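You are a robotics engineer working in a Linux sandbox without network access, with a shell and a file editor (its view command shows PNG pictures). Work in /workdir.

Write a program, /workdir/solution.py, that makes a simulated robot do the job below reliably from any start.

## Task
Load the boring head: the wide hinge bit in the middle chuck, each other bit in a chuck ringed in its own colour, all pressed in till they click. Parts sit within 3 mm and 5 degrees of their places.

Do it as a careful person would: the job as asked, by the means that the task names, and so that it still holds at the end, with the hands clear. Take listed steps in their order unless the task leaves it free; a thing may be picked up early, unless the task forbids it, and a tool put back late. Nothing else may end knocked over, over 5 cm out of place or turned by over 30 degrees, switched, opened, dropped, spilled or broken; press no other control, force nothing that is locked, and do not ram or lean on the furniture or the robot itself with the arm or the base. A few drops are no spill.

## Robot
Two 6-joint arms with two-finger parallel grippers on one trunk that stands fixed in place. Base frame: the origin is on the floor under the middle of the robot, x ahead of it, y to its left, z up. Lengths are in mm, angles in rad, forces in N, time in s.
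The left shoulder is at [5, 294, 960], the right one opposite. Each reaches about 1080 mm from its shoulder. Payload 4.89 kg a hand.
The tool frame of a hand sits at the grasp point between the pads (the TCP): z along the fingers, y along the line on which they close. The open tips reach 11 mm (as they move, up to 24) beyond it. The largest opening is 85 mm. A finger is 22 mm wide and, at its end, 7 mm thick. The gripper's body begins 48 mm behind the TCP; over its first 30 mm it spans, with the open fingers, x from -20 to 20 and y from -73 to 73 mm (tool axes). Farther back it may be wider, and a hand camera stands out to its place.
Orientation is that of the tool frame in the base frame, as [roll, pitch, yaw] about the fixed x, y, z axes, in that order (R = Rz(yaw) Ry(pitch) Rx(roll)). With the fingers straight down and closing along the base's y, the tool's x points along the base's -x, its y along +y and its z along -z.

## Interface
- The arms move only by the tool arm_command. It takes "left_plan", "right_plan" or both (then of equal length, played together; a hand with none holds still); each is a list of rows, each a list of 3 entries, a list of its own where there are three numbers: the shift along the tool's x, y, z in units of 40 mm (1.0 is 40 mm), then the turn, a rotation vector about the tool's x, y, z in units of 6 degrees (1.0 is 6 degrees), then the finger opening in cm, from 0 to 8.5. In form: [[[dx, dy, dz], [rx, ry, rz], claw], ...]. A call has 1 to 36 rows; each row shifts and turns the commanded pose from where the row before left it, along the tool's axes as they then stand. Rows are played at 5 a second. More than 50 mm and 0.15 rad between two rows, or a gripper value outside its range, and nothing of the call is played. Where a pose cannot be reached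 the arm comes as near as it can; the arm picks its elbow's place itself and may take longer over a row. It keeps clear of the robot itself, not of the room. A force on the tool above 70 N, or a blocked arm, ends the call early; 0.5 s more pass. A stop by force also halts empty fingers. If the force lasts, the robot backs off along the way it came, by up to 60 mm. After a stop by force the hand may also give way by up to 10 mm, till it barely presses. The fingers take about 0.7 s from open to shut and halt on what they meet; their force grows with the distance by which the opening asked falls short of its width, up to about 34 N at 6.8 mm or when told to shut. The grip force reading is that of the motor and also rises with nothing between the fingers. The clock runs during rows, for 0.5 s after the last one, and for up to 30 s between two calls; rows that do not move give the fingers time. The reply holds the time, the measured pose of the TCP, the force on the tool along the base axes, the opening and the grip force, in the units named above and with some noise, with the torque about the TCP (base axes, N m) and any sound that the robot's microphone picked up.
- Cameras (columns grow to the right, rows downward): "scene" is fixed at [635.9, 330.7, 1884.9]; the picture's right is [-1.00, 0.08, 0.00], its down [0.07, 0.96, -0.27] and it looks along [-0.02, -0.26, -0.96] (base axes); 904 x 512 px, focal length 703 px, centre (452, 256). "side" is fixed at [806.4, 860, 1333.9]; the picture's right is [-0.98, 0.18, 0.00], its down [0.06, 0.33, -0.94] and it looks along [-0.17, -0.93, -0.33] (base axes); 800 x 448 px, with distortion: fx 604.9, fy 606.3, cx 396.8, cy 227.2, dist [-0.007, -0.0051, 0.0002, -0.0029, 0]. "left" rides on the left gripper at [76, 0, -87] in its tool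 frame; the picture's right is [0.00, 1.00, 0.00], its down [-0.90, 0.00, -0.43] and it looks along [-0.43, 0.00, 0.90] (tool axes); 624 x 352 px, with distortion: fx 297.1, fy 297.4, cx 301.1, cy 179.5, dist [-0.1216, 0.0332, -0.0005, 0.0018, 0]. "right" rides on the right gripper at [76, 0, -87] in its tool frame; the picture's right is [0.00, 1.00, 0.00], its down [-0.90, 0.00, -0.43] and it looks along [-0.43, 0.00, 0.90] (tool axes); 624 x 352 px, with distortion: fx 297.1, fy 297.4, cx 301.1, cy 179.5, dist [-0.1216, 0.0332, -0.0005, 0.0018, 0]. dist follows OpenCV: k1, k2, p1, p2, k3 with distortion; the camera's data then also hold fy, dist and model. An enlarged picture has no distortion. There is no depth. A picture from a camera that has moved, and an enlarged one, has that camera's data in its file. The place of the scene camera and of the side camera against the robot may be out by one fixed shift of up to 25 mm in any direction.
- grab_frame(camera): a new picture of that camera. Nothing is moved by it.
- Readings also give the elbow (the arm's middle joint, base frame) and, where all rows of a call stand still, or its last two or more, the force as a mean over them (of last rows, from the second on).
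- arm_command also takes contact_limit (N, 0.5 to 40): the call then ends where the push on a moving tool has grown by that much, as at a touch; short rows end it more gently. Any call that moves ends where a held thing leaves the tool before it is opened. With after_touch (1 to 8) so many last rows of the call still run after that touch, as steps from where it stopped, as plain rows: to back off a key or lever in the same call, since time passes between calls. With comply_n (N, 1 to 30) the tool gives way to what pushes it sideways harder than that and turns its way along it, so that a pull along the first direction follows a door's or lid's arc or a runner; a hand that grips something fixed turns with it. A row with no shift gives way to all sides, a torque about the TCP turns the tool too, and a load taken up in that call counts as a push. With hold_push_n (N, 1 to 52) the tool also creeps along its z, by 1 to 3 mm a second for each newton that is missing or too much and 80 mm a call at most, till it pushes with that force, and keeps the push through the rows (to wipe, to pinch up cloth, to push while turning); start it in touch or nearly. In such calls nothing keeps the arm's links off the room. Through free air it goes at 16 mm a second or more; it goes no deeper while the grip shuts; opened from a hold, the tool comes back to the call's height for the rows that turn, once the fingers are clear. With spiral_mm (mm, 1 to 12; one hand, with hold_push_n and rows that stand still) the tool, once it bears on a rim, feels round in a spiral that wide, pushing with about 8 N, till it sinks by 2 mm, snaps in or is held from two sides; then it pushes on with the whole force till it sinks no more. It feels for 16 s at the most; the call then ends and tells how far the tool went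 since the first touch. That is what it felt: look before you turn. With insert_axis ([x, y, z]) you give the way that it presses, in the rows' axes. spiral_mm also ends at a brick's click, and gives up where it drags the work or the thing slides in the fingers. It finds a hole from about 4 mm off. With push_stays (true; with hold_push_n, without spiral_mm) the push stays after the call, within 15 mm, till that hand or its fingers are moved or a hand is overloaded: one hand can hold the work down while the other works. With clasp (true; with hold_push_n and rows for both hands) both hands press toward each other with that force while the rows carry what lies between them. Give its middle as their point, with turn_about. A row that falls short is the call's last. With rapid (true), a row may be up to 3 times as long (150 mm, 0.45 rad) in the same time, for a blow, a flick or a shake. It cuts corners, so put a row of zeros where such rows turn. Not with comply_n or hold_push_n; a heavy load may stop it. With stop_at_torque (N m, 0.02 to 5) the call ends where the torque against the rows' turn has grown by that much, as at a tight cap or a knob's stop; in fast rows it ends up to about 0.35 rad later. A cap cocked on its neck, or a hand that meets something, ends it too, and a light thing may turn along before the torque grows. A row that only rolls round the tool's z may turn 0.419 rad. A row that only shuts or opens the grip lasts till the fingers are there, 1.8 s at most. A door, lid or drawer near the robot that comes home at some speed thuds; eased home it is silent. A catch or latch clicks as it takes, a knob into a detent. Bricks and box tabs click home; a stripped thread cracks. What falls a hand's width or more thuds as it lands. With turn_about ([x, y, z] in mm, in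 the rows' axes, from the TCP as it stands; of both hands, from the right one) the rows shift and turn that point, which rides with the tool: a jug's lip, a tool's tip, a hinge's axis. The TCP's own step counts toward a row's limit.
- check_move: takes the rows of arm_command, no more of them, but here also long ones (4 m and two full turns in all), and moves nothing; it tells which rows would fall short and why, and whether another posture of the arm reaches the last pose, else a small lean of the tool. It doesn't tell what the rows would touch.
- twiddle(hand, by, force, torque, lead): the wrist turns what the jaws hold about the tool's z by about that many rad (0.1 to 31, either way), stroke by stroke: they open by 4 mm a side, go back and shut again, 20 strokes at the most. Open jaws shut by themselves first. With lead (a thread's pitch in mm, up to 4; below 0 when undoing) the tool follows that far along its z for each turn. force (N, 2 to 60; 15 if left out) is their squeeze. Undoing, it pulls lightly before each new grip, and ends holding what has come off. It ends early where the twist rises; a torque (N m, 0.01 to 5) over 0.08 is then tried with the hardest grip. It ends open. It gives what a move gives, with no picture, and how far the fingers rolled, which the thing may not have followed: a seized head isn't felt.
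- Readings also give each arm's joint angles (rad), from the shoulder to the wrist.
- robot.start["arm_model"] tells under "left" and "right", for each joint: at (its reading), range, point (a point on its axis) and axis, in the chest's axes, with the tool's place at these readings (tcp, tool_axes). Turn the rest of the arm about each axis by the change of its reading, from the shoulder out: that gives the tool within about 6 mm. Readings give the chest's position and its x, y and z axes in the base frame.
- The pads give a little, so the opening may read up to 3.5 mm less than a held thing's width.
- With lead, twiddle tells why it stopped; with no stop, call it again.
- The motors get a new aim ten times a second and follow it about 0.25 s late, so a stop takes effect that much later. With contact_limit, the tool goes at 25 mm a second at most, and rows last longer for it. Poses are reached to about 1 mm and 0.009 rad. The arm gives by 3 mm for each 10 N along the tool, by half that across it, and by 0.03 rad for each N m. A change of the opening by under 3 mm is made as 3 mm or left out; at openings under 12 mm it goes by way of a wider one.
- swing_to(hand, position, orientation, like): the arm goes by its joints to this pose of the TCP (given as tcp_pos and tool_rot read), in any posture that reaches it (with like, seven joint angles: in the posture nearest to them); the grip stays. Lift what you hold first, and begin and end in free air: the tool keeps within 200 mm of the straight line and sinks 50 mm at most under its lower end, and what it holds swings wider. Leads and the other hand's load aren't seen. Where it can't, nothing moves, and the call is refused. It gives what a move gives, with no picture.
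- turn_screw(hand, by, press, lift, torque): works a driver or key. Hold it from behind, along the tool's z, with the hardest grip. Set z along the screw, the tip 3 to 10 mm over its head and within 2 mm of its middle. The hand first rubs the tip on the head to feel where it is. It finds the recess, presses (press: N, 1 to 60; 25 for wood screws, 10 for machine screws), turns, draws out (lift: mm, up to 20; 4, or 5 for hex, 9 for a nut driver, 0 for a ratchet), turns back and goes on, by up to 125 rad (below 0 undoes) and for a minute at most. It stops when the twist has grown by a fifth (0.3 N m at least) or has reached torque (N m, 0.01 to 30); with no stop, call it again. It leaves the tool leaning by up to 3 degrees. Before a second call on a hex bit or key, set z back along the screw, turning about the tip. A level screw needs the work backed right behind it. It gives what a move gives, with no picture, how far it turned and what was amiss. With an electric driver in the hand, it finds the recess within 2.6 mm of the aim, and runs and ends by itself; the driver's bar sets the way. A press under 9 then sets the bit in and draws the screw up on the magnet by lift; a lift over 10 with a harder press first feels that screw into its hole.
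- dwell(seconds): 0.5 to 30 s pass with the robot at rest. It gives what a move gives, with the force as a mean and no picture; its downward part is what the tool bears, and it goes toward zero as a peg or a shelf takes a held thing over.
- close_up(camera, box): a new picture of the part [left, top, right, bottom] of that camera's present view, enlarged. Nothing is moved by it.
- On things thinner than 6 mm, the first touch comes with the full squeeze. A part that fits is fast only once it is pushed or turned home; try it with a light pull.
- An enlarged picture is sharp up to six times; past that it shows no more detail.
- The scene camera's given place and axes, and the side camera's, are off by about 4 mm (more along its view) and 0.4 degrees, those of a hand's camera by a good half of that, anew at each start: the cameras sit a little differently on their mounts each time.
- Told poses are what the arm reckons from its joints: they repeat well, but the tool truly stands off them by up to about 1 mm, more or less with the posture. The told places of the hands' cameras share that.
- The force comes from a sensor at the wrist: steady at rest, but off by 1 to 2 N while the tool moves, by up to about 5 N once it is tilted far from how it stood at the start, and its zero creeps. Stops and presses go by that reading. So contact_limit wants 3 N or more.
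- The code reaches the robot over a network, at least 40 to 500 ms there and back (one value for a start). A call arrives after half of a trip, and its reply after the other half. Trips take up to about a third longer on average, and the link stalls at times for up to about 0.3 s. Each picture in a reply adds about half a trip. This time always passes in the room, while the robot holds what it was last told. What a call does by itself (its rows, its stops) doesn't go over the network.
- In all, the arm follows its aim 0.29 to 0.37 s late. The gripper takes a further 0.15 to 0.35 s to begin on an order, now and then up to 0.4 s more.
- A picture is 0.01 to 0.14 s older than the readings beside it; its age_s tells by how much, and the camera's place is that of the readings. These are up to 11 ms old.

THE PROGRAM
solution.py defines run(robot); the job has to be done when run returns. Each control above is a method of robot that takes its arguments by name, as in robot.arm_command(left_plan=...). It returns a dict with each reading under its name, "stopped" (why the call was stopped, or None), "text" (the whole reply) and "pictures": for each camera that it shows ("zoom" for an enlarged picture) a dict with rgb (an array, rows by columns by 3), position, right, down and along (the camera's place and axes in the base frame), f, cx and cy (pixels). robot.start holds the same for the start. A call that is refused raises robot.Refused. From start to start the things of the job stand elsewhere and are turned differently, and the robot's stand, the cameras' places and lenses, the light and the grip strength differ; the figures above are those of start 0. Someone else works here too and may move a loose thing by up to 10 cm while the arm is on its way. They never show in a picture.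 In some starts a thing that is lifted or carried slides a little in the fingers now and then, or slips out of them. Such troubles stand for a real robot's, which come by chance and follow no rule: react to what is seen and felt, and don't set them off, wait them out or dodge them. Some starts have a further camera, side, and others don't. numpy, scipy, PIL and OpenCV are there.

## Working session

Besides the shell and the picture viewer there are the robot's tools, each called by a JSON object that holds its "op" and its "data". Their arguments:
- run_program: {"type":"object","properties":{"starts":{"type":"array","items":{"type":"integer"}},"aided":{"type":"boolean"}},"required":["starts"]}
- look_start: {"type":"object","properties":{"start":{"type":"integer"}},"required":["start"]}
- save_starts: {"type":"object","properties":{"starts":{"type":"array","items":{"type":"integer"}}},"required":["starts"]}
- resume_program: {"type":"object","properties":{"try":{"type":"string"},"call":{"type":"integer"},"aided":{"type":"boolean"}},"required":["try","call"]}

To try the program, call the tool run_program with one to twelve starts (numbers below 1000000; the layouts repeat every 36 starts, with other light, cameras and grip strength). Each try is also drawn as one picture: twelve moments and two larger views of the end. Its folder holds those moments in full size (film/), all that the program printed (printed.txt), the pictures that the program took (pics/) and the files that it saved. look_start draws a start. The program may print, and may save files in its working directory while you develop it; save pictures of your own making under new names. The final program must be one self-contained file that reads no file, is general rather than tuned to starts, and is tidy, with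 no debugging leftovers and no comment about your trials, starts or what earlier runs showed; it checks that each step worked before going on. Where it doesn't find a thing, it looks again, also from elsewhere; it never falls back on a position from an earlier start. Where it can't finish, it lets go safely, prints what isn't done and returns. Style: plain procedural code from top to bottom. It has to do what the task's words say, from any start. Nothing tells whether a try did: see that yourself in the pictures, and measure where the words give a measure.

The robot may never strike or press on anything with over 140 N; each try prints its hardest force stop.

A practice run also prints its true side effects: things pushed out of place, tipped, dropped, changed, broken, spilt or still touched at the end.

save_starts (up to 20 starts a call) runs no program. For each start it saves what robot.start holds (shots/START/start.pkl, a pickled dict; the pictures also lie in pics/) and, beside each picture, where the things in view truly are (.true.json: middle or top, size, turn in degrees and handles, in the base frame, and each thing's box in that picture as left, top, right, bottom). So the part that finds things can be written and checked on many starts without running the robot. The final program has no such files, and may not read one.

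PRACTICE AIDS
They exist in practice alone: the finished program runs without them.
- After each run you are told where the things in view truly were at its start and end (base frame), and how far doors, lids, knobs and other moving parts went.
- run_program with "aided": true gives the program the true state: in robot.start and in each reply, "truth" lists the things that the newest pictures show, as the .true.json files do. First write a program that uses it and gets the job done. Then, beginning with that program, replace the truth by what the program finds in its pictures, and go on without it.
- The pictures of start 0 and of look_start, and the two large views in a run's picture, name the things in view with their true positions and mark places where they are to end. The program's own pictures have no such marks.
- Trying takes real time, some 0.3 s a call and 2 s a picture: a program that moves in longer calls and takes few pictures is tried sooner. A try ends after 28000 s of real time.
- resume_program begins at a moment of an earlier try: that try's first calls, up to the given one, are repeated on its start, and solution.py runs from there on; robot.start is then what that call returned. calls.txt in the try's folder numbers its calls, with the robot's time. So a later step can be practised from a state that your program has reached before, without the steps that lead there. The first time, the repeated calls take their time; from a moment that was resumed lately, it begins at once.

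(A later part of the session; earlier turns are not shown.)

View /workdir/dev/sheet0.jpg

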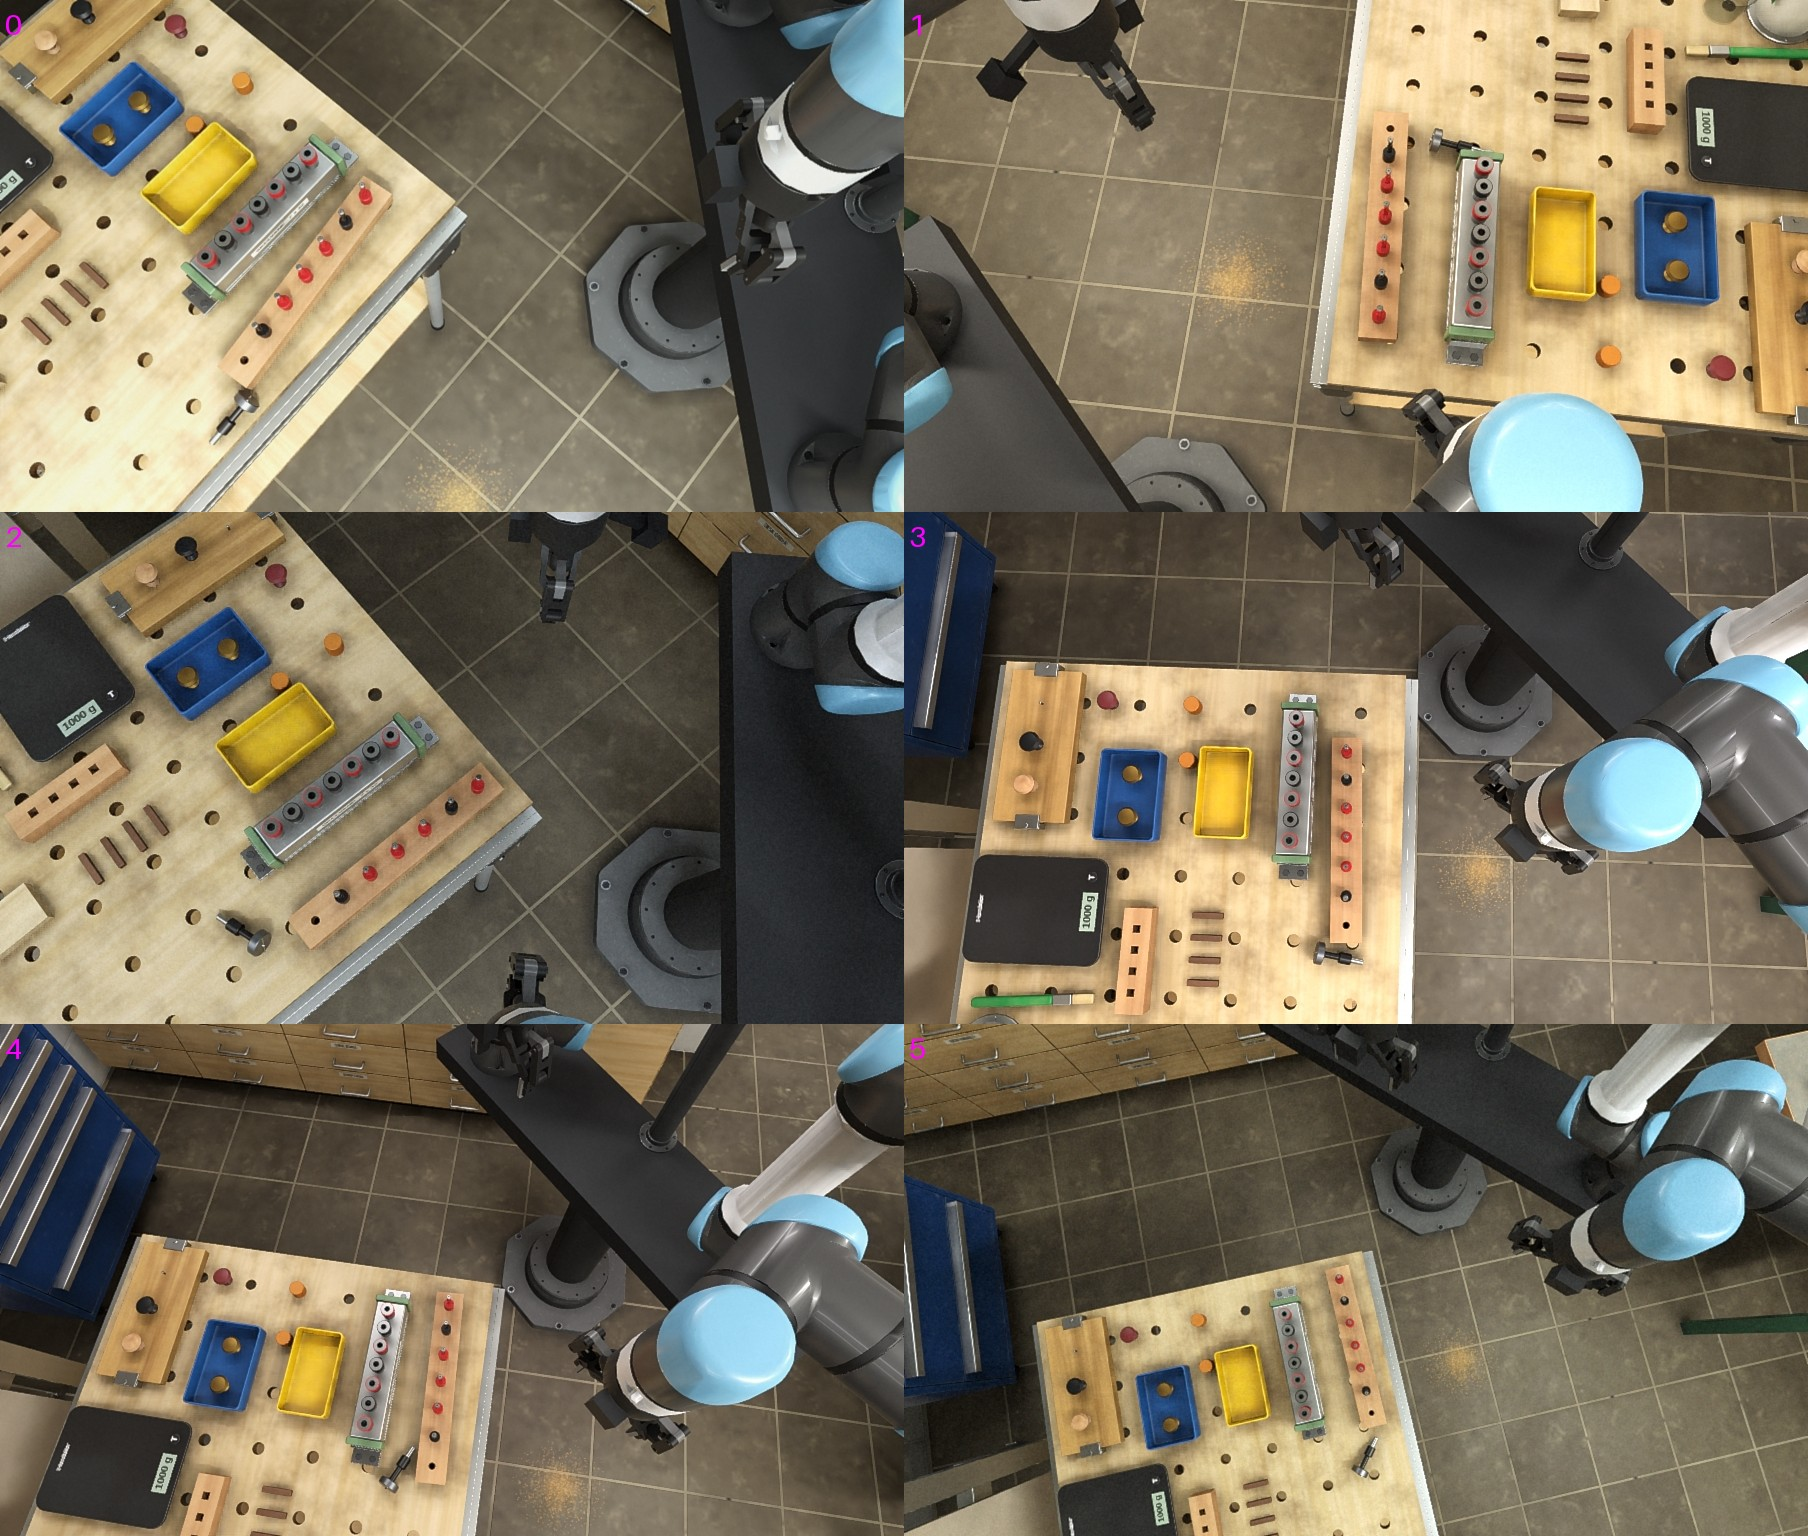

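```bash
cd /workdir; cat > dev/sheet2.py <<'E'
import pickle, json, glob, numpy as np, cv2
from PIL import Image, ImageDraw
def ortho(p,x0,x1,y0,y1,z,s):
    xs=np.arange(x1,x0,-1/s); ys=np.arange(y1,y0,-1/s)
    X,Y=np.meshgrid(xs,ys,indexing='ij')
    P=np.stack([X,Y,np.full_like(X,z)],-1)-p['position']
    a=P@p['along']; u=P@p['right']/a*p['f']+p['cx']; v=P@p['down']/a*p['f']+p['cy']
    return cv2.remap(p['rgb'],u.astype('f4'),v.astype('f4'),cv2.INTER_CUBIC)
for g in range(3):
    W=Image.new('RGB',(4*480,3*480))
    for i in range(12):
        s=g*12+i
        d=pickle.load(open(f'shots/{s}/start.pkl','rb'))
        im=Image.fromarray(ortho(d['pictures']['scene'],470,1070,-200,400,920,.8)); ImageDraw.Draw(im).text((5,5),str(s),fill=(255,0,255),font_size=30)
        W.paste(im,((i%4)*480,(i//4)*480))
    W.save(f'dev/sheet{g}.jpg',quality=90)
E
python3 dev/sheet2.py; grep hinge dev/list.txt | cat -n
```

```text
     1	     hinge bit [911.0, 268.0, 912.0] [35.0, 35.0, 78.0] 102.0 80 [884.0, 940.0]
     2	     hinge bit [838.0, 87.0, 915.0] [35.0, 35.0, 78.0] -52.0 84 [894.0, 936.0]
     3	     hinge bit [856.0, 154.0, 912.0] [35.0, 35.0, 78.0] -95.0 80 [882.0, 943.0]
     4	     hinge bit [816.0, 210.0, 912.0] [35.0, 35.0, 78.0] 174.0 80 [885.0, 940.0]
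     5	     hinge bit [813.0, 251.0, 912.0] [35.0, 35.0, 78.0] 164.0 80 [886.0, 939.0]
     6	     hinge bit [902.0, 248.0, 912.0] [35.0, 35.0, 78.0] 124.0 80 [884.0, 941.0]
     7	     hinge bit [855.0, 224.0, 912.0] [35.0, 35.0, 78.0] 160.0 80 [882.0, 942.0]
     8	     hinge bit [862.0, 366.0, 912.0] [35.0, 35.0, 78.0] 143.0 80 [886.0, 938.0]
     9	     hinge bit [744.0, 227.0, 912.0] [35.0, 35.0, 78.0] 124.0 80 [884.0, 940.0]
    10	     hinge bit [863.0, 208.0, 912.0] [35.0, 35.0, 78.0] 147.0 80 [886.0, 938.0]
    11	     hinge bit [787.0, 219.0, 912.0] [35.0, 35.0, 78.0] -165.0 80 [886.0, 939.0]
    12	     hinge bit [719.0, 223.0, 912.0] [35.0, 35.0, 78.0] 135.0 80 [886.0, 938.0]
    13	     hinge bit [764.0, 120.0, 912.0] [35.0, 35.0, 78.0] 31.0 80 [888.0, 937.0]
    14	     hinge bit [811.0, -30.0, 912.0] [35.0, 35.0, 78.0] 162.0 80 [881.0, 943.0]
    15	     hinge bit [824.0, 216.0, 912.0] [35.0, 35.0, 78.0] 41.0 80 [885.0, 940.0]
    16	     hinge bit [885.0, 275.0, 912.0] [35.0, 35.0, 78.0] -127.0 80 [883.0, 942.0]
    17	     hinge bit [821.0, 99.0, 912.0] [35.0, 35.0, 78.0] 61.0 80 [887.0, 938.0]
    18	     hinge bit [885.0, 124.0, 912.0] [35.0, 35.0, 78.0] 162.0 80 [882.0, 943.0]
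    19	     hinge bit [939.0, 233.0, 912.0] [35.0, 35.0, 78.0] -12.0 80 [887.0, 938.0]
    20	     hinge bit [813.0, 179.0, 912.0] [35.0, 35.0, 78.0] 106.0 80 [882.0, 943.0]
    21	     hinge bit [841.0, 286.0, 912.0] [35.0, 35.0, 78.0] 146.0 80 [886.0, 939.0]
    22	     hinge bit [877.0, 305.0, 912.0] [35.0, 35.0, 78.0] 71.0 80 [882.0, 943.0]
    23	     hinge bit [846.0, 262.0, 912.0] [35.0, 35.0, 78.0] -172.0 80 [887.0, 938.0]
    24	     hinge bit [854.0, 218.0, 912.0] [35.0, 35.0, 78.0] -160.0 80 [887.0, 938.0]
    25	     hinge bit [819.0, 228.0, 912.0] [35.0, 35.0, 78.0] 63.0 80 [885.0, 940.0]
    26	     hinge bit [872.0, 103.0, 912.0] [35.0, 35.0, 78.0] 138.0 80 [883.0, 942.0]
    27	     hinge bit [853.0, 128.0, 912.0] [35.0, 35.0, 78.0] 170.0 80 [884.0, 940.0]
    28	     hinge bit [797.0, 162.0, 912.0] [35.0, 35.0, 78.0] 84.0 80 [885.0, 940.0]
    29	     hinge bit [938.0, 48.0, 912.0] [35.0, 35.0, 78.0] -58.0 80 [884.0, 940.0]
    30	     hinge bit [807.0, 128.0, 912.0] [35.0, 35.0, 78.0] 77.0 80 [883.0, 942.0]
    31	     hinge bit [910.0, 305.0, 912.0] [35.0, 35.0, 78.0] 140.0 80 [888.0, 937.0]
    32	     hinge bit [792.0, 142.0, 912.0] [35.0, 35.0, 78.0] -87.0 80 [884.0, 940.0]
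    33	     hinge bit [823.0, 328.0, 912.0] [35.0, 35.0, 78.0] 177.0 80 [887.0, 938.0]
    34	     hinge bit [889.0, 38.0, 912.0] [35.0, 35.0, 78.0] -138.0 80 [886.0, 939.0]
    35	     hinge bit [877.0, 183.0, 914.0] [35.0, 35.0, 78.0] 17.0 85 [890.0, 939.0]
    36	     hinge bit [715.0, 64.0, 912.0] [35.0, 35.0, 78.0] 47.0 80 [888.0, 937.0]
```

View /workdir/dev/sheet0.jpg

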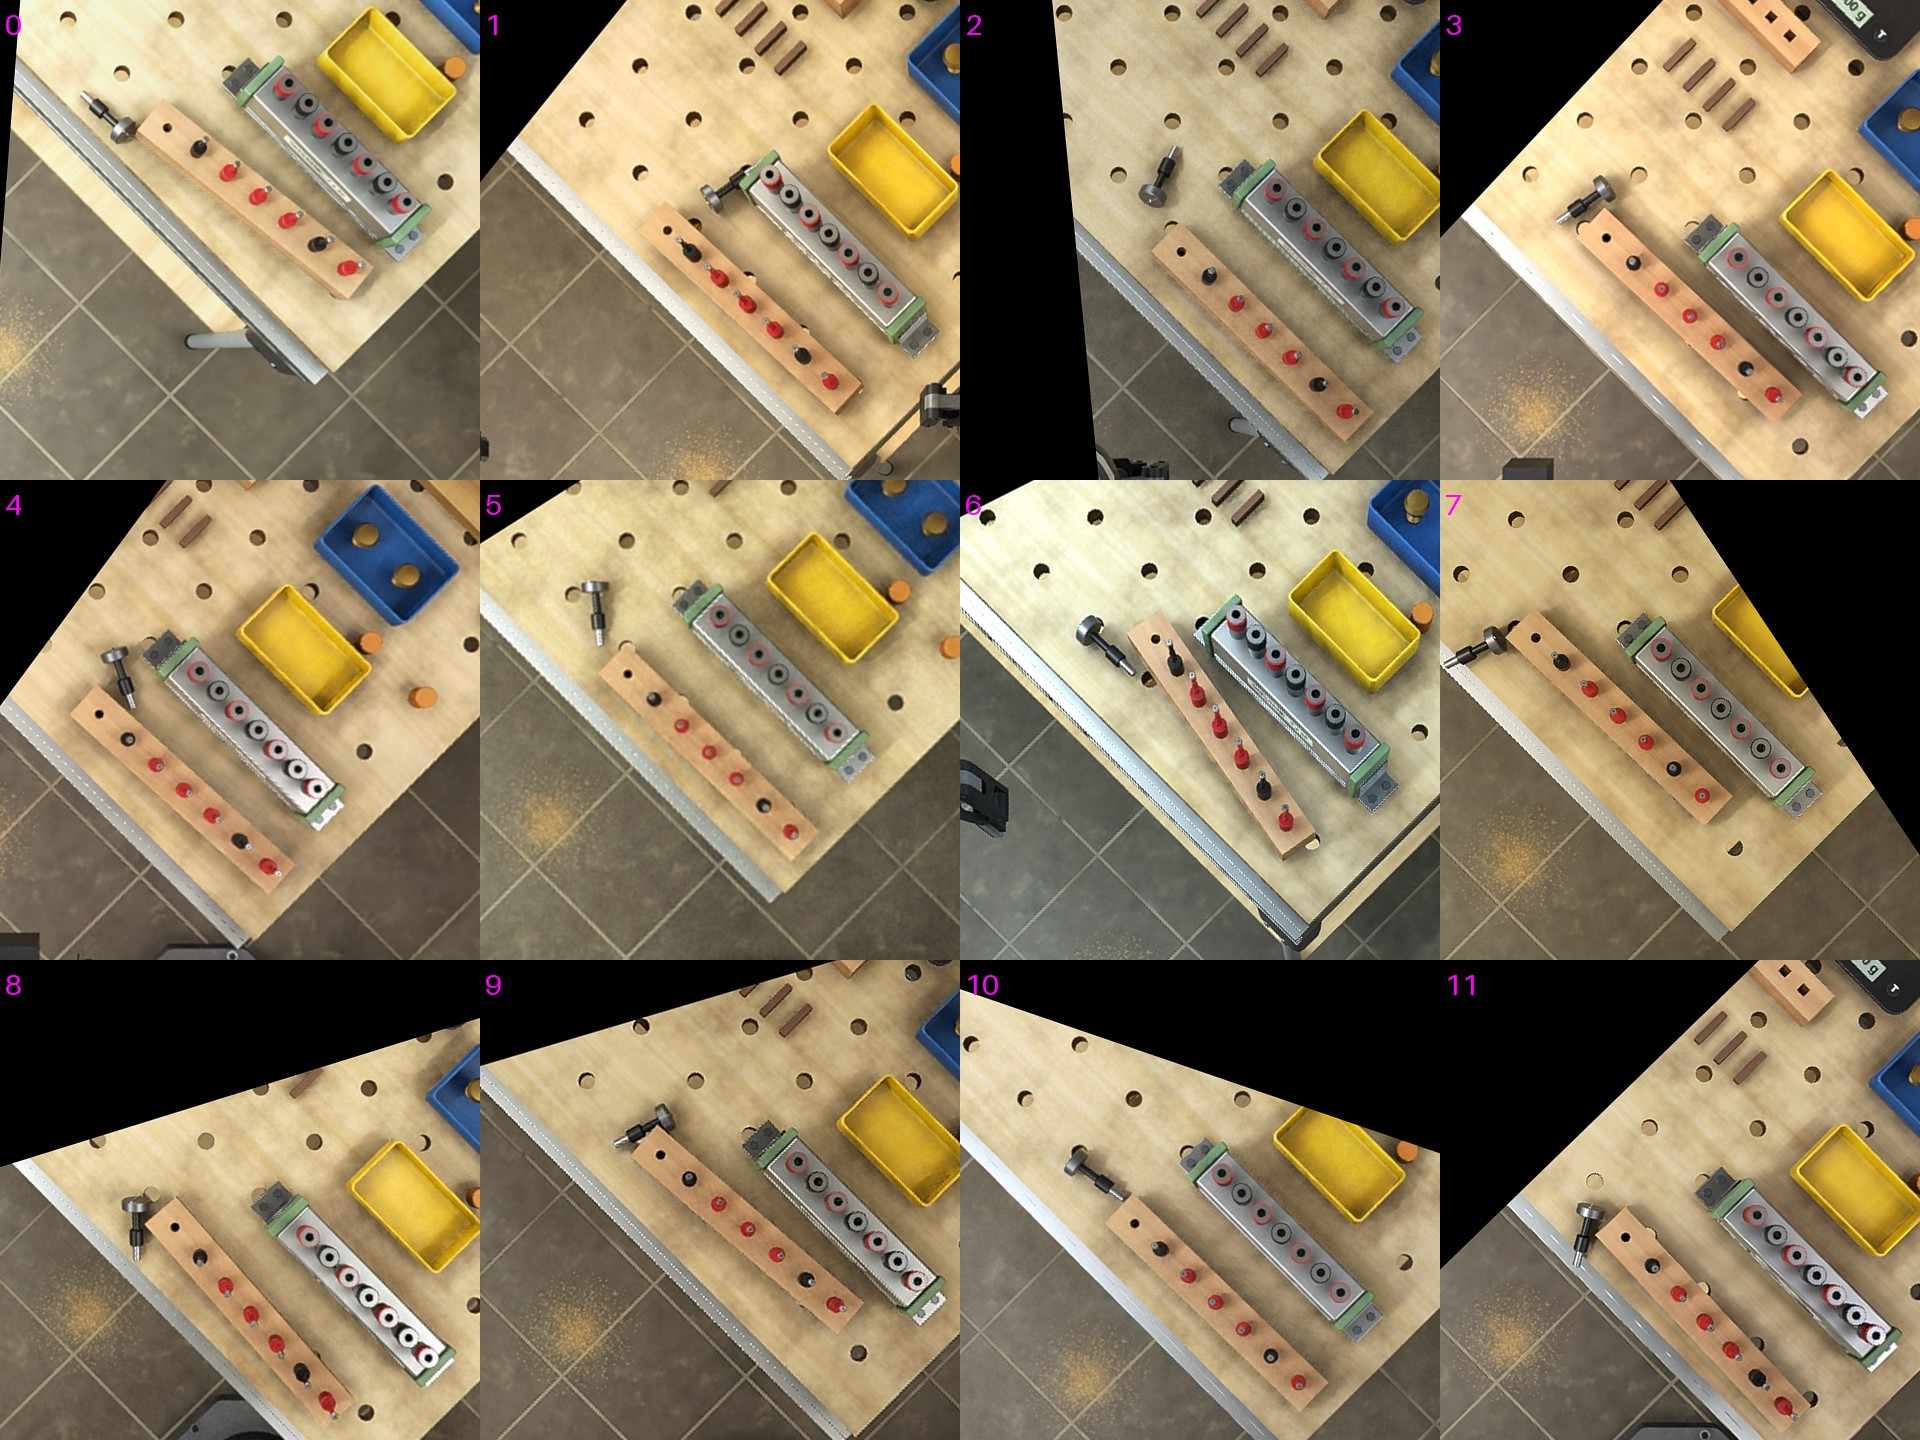

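View /workdir/dev/sheet1.jpg

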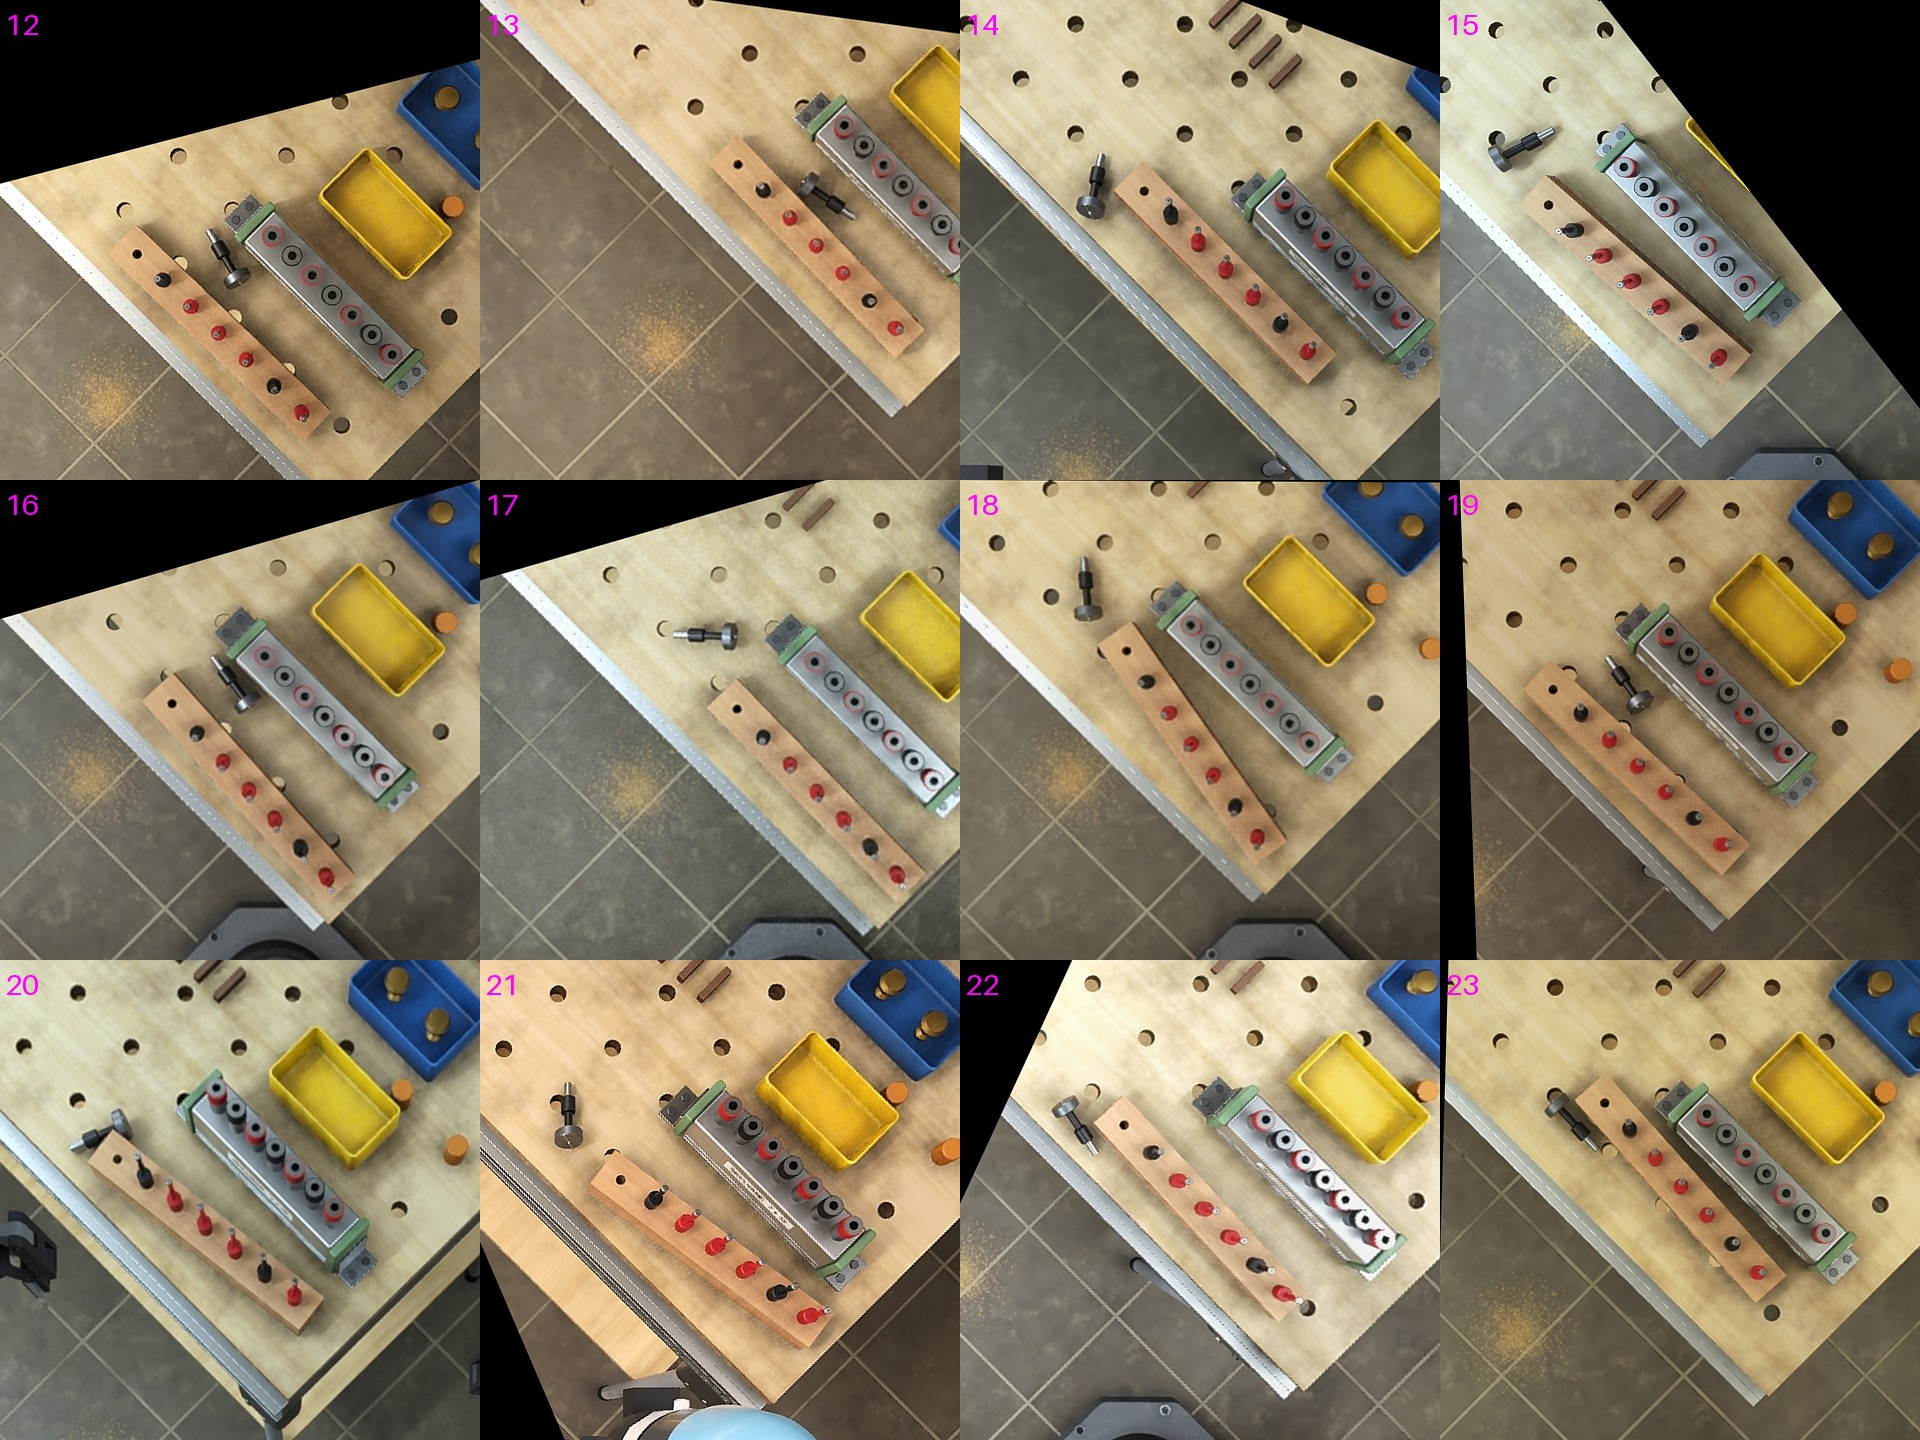

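View /workdir/dev/sheet2.jpg

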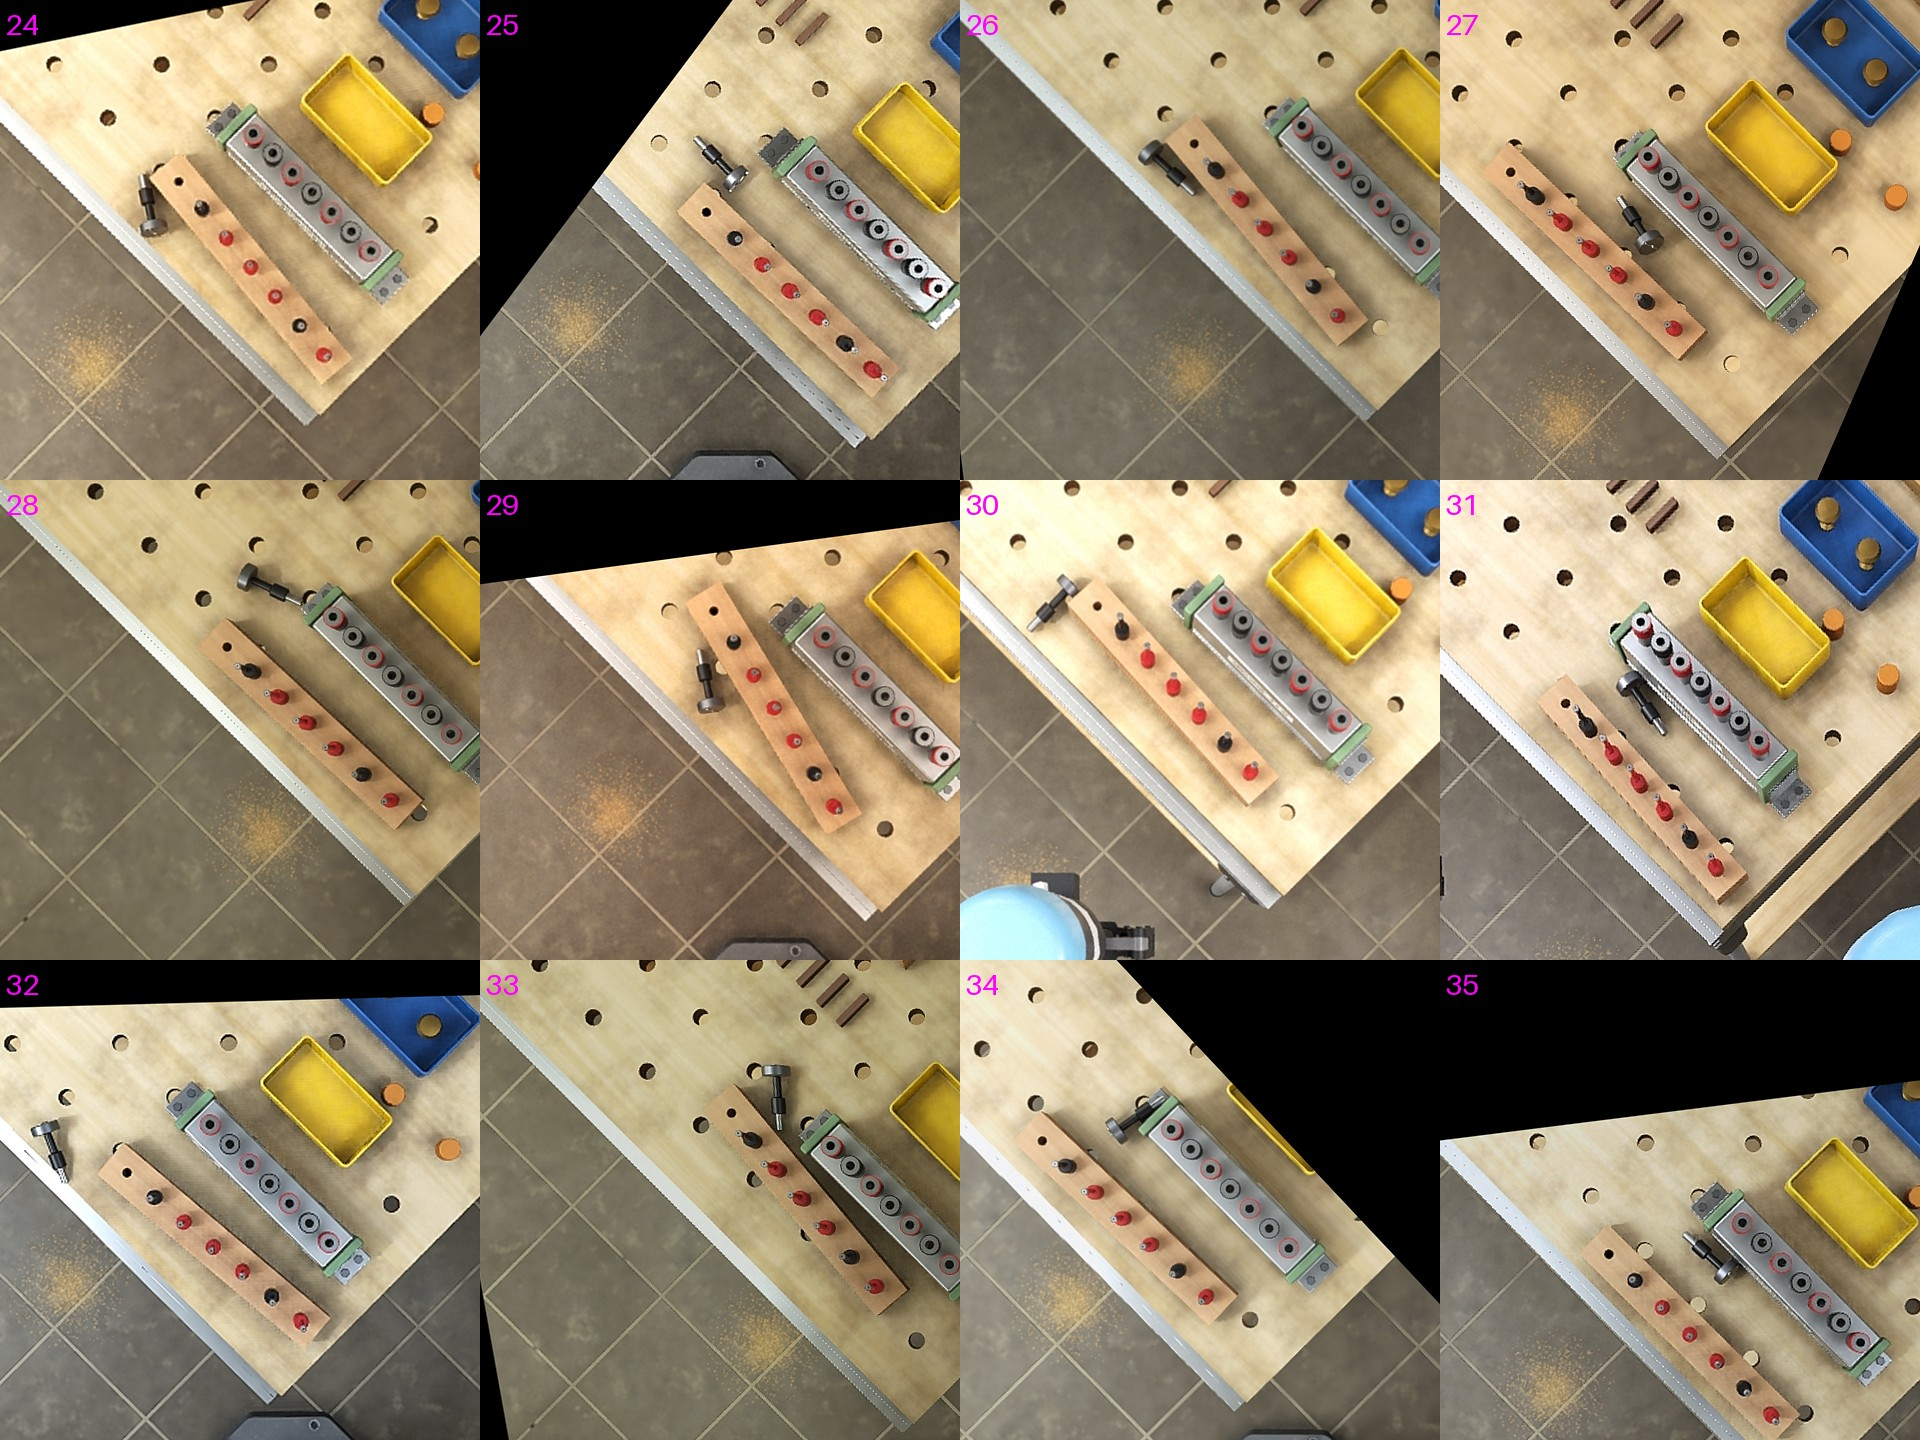

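```bash
cd /workdir; cat > dev/base.py <<'E'
import numpy as np, cv2, pickle, time
from scipy.spatial.transform import Rotation as Rot
def unit(v):
    v=np.asarray(v,float); return v/np.linalg.norm(v)
def pose(r,h):
    return np.array(r[h+'_tcp_pos'],float), Rot.from_euler('xyz',r[h+'_tool_rot']).as_matrix()
def toolR(az,tilt,flip=False):
    "tool pointing down, leaning by tilt toward azimuth az (deg); camera on the rear side unless flip"
    a,t=np.radians(az),np.radians(tilt)
    d=np.array([np.cos(a),np.sin(a),0])
    z=d*np.sin(t)+np.array([0,0,-np.cos(t)]); y=np.array([-np.sin(a),np.cos(a),0])
    if flip: y=-y
    return np.stack([np.cross(y,z),y,z],1)
def rows(p0,R0,p1,R1,claw,step=30,astep=.12):
    rv=Rot.from_matrix(R0.T@R1).as_rotvec()
    n=int(max(1,np.ceil(np.linalg.norm(p1-p0)/step),np.ceil(np.linalg.norm(rv)/astep)))
    out=[];R=R0
    for i in range(n):
        out.append([list(R.T@(p1-p0)/n/40),list(np.degrees(rv/n)/6),claw/10])
        R=R@Rot.from_rotvec(rv/n).as_matrix()
    return out
class S: pass
def init(robot):
    S.robot=robot; S.r=robot.start; S.claw={'left':85,'right':85}; S.n=0
def say(r):
    print('   ',' | '.join(l for l in r['text'].split('\n') if 'chest' not in l and 'elbow' not in l))
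def move(h,p,R=None,claw=None,step=30,astep=.12,still=0,v=True,**kw):
    p0,R0=pose(S.r,h)
    if R is None: R=R0
    if claw is not None: S.claw[h]=claw
    rs=rows(p0,R0,np.array(p,float),R,S.claw[h],step,astep)+[[[0,0,0],[0,0,0],S.claw[h]/10]]*still
    t=time.time()
    for i in range(0,len(rs),36):
        S.r=S.robot.arm_command(**{h+'_plan':rs[i:i+36]},**kw)
        if S.r['stopped']: break
    p1,R1=pose(S.r,h)
    if v: print('move',h,np.round(p,1),'err',np.round(p1-p,1),np.round(Rot.from_matrix(R1@R.T).as_rotvec(),3),'F',S.r[h+'_force'],'w',S.r[h+'_gripper_width'],S.r[h+'_finger_force'],S.r['stopped'],'t',S.r['time_s'],list(S.r.get('pictures',{})))
    return S.r
def snap(cam,name,box=None):
    r=S.robot.grab_frame(camera=cam) if box is None else S.robot.close_up(camera=cam,box=list(box))
    p=r['pictures'][cam if box is None else 'zoom']
    pickle.dump(dict(p,reading={k:v for k,v in r.items() if k!='pictures'}),open(name+'.pkl','wb'))
    cv2.imwrite(name+'.png',p['rgb'][...,::-1])
    return p
def project(p,P):
    d=np.asarray(P,float)-p['position']; a=d@p['along']; x=d@p['right']/a; y=d@p['down']/a
    if 'dist' in p:
        k1,k2,p1,p2,k3=p['dist']; r2=x*x+y*y; k=1+k1*r2+k2*r2*r2+k3*r2**3
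        x,y=x*k+2*p1*x*y+p2*(r2+2*x*x), y*k+p1*(r2+2*y*y)+2*p2*x*y
    return np.stack([x*p['f']+p['cx'],y*p.get('fy',p['f'])+p['cy']],-1)
def zoom(cam,name,full,P,w):
    u,v=project(full,P); H,W=full['rgb'].shape[:2]; h=w*H/W
    u=np.clip(u,w/2,W-w/2); v=np.clip(v,h/2,H-h/2)
    return snap(cam,name,[int(round(x)) for x in (u-w/2,v-h/2,u+w/2,v+h/2)])
E
cat > dev/e1.py <<'E'
def run(robot):
    import os; print(os.getcwd(), os.listdir('.'), [x for x in dir(robot) if not x.startswith('_')])
    init(robot)
    print(robot.start.get('truth'))
    s=robot.start['pictures']['scene']
    zoom('scene','sc1',s,[868,-3,980],400)
    zoom('scene','sc2',s,[911,268,912],150)
    s=robot.start['pictures']['side']
    zoom('side','sd1',s,[868,-3,980],200)
    zoom('side','sd2',s,[911,268,912],133)
    zoom('side','sd3',s,[845,140,950],133)
    r=move('left',[780,80,1120],toolR(-45,10)); say(r)
    f=snap('left','l1')
    zoom('left','l1z',f,[868,-3,980],200)
    r=move('left',[780,90,1070],toolR(-45,40)); say(r)
    f=snap('left','l2')
    zoom('left','l2z',f,[868,-3,980],200)
    r=move('left',[880,260,1030],toolR(-45,15)); say(r)
    f=snap('left','l3')
    zoom('left','l3z',f,[911,268,912],150)
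    r=move('left',[650,200,1200],toolR(0,0)); say(r)
    r=move('right',[650,-130,1200],toolR(90,55)); say(r)
    snap('right','g1'); snap('side','g1s')
    move('left',[650,200,1200],toolR(0,0),claw=20,still=4)
    snap('right','g2')
    move('left',[650,200,1200],toolR(-90,0),claw=20)
    snap('right','g3')
    move('left',[650,200,1200],toolR(-90,0),claw=85,still=4)
    snap('right','g4')
E
cat dev/base.py dev/e1.py > solution.py
```

```text
(no output)
```

{"op": "run_program", "data": {"starts": [0], "aided": true}}

```text
start 0: the program ran to its end; ended at 26 s after 24 calls; force stops 0; side effects: none; picture: runs/004_start0/film.png
truly, at the start (base frame, mm): red dowel bit middle [831.0, 120.0, 949.0], turned -39.0 degrees; black dowel bit middle [745.0, 12.0, 949.0], turned -39.0 degrees; red dowel bit middle [802.0, 84.0, 949.0], turned -39.0 degrees; hinge bit middle [911.0, 268.0, 912.0], turned 102.0 degrees; red dowel bit middle [716.0, -24.0, 949.0], turned -39.0 degrees; black dowel bit middle [859.0, 156.0, 949.0], turned -39.0 degrees; red dowel bit middle [773.0, 48.0, 949.0], turned -39.0 degrees
truly, at the end (base frame, mm): red dowel bit middle [831.0, 120.0, 949.0], turned -39.0 degrees; black dowel bit middle [745.0, 12.0, 949.0], turned -39.0 degrees; red dowel bit middle [802.0, 84.0, 949.0], turned -39.0 degrees; hinge bit middle [911.0, 268.0, 912.0], turned 102.0 degrees; red dowel bit middle [716.0, -24.0, 949.0], turned -39.0 degrees; black dowel bit middle [859.0, 156.0, 949.0], turned -39.0 degrees; red dowel bit middle [773.0, 48.0, 949.0], turned -39.0 degrees; bit block middle [802.0, 84.0, 915.0], turned -129.0 degrees; bench dog middle [896.0, -230.0, 898.0], turned -45.0 degrees; yellow parts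 tray middle [955.0, -78.0, 917.0], turned 45.0 degrees; bench dog middle [964.0, -162.0, 898.0], turned -45.0 degrees
[-0.1, 0.0, 0.1] w 85.2 0.0 None t 10.6 []
    time_s: 10.6 | left_tcp_pos: [880.3, 259.8, 1029.9] | left_tool_rot: [3.141, 0.263, 2.356] | left_force: [-0.1, 0.0, 0.1] | left_torque: [-0.02, -0.04, -0.01] | left_gripper_width: 85.2 | left_finger_force: 0.0 | left_joint angles: [-0.024, 0.731, 0.0, 0.92, 1.834, 1.381, -0.792] | right_tcp_pos: [434.8, -188.8, 1258.1] | right_tool_rot: [3.14, -0.002, -3.142] | right_force: [-0.3, -0.2, 0.2] | right_torque: [0.02, -0.04, 0.02] | right_gripper_width: 85.2 | right_finger_force: 0.1 | right_joint angles: [0.243, -0.127, 0.0, 1.391, 1.264, 1.569, 0.243] | left joints allow a turn about the tool's z of: [2.269, -3.84]
move left [ 650  200 1200] err [ 0.1  0.9 -0.6] [ 0.002 -0.003 -0.001] F [0.2, 0.1, -0.2] w 85.2 0.0 None t 14.0 []
    time_s: 14.0 | left_tcp_pos: [650.1, 200.9, 1199.4] | left_tool_rot: [3.14, 0.003, 3.141] | left_force: [0.2, 0.1, -0.2] | left_torque: [-0.01, 0.04, -0.02] | left_gripper_width: 85.2 | left_finger_force: 0.0 | left_joint angles: [0.141, 0.311, 0.0, 1.063, 1.377, 1.573, 0.141] | right_tcp_pos: [435.1, -188.6, 1258.0] | right_tool_rot: [3.14, -0.002, -3.142] | right_force: [-0.2, -0.1, 0.0] | right_torque: [0.03, -0.05, 0.0] | right_gripper_width: 85.2 | right_finger_force: 0.0 | right_joint angles: [0.243, -0.127, 0.0, 1.391, 1.262, 1.569, 0.243] | left joints allow a turn about the tool's z of: [3.142, -2.793]
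move right [ 650 -130 1200] err [-0.7 -0.4  0.5] [ 0.002 -0.003 -0.006] F [1.0, -2.1, 0.9] w 85.2 0.0 None t 17.8 []
    time_s: 17.8 | left_tcp_pos: [649.8, 200.9, 1200.3] | left_tool_rot: [-3.141, 0.002, 3.14] | left_force: [-0.2, -0.2, -0.5] | left_torque: [0.03, -0.02, 0.01] | left_gripper_width: 85.2 | left_finger_force: 0.1 | left_joint angles: [0.141, 0.312, 0.0, 1.059, 1.372, 1.573, 0.14] | right_tcp_pos: [649.3, -130.4, 1200.5] | right_tool_rot: [-3.136, 0.962, -1.572] | right_force: [1.0, -2.1, 0.9] | right_torque: [0.09, 0.06, 0.11] | right_gripper_width: 85.2 | right_finger_force: 0.0 | right_joint angles: [-0.073, 0.213, 0.0, 1.428, 1.545, 0.613, -1.691] | right joints allow a turn about the tool's z of: [4.712, -1.222]
move left [ 650  200 1200] err [-0.1 -0.2 -0.2] [ 0.001 -0.    -0.002] F [0.3, 0.1, -0.2] w 20.1 0.1 None t 20.2 []
move left [ 650  200 1200] err [ 0.1 -0.3 -0.2] [-0.     0.002  0.003] F [0.0, -0.3, -0.2] w 20.1 0.0 None t 24.0 []
move left [ 650  200 1200] err [-0.1  0.8 -0.1] [ 0.     0.003 -0.002] F [0.0, -0.2, 0.1] w 84.9 0.0 None t 26.1 []
```

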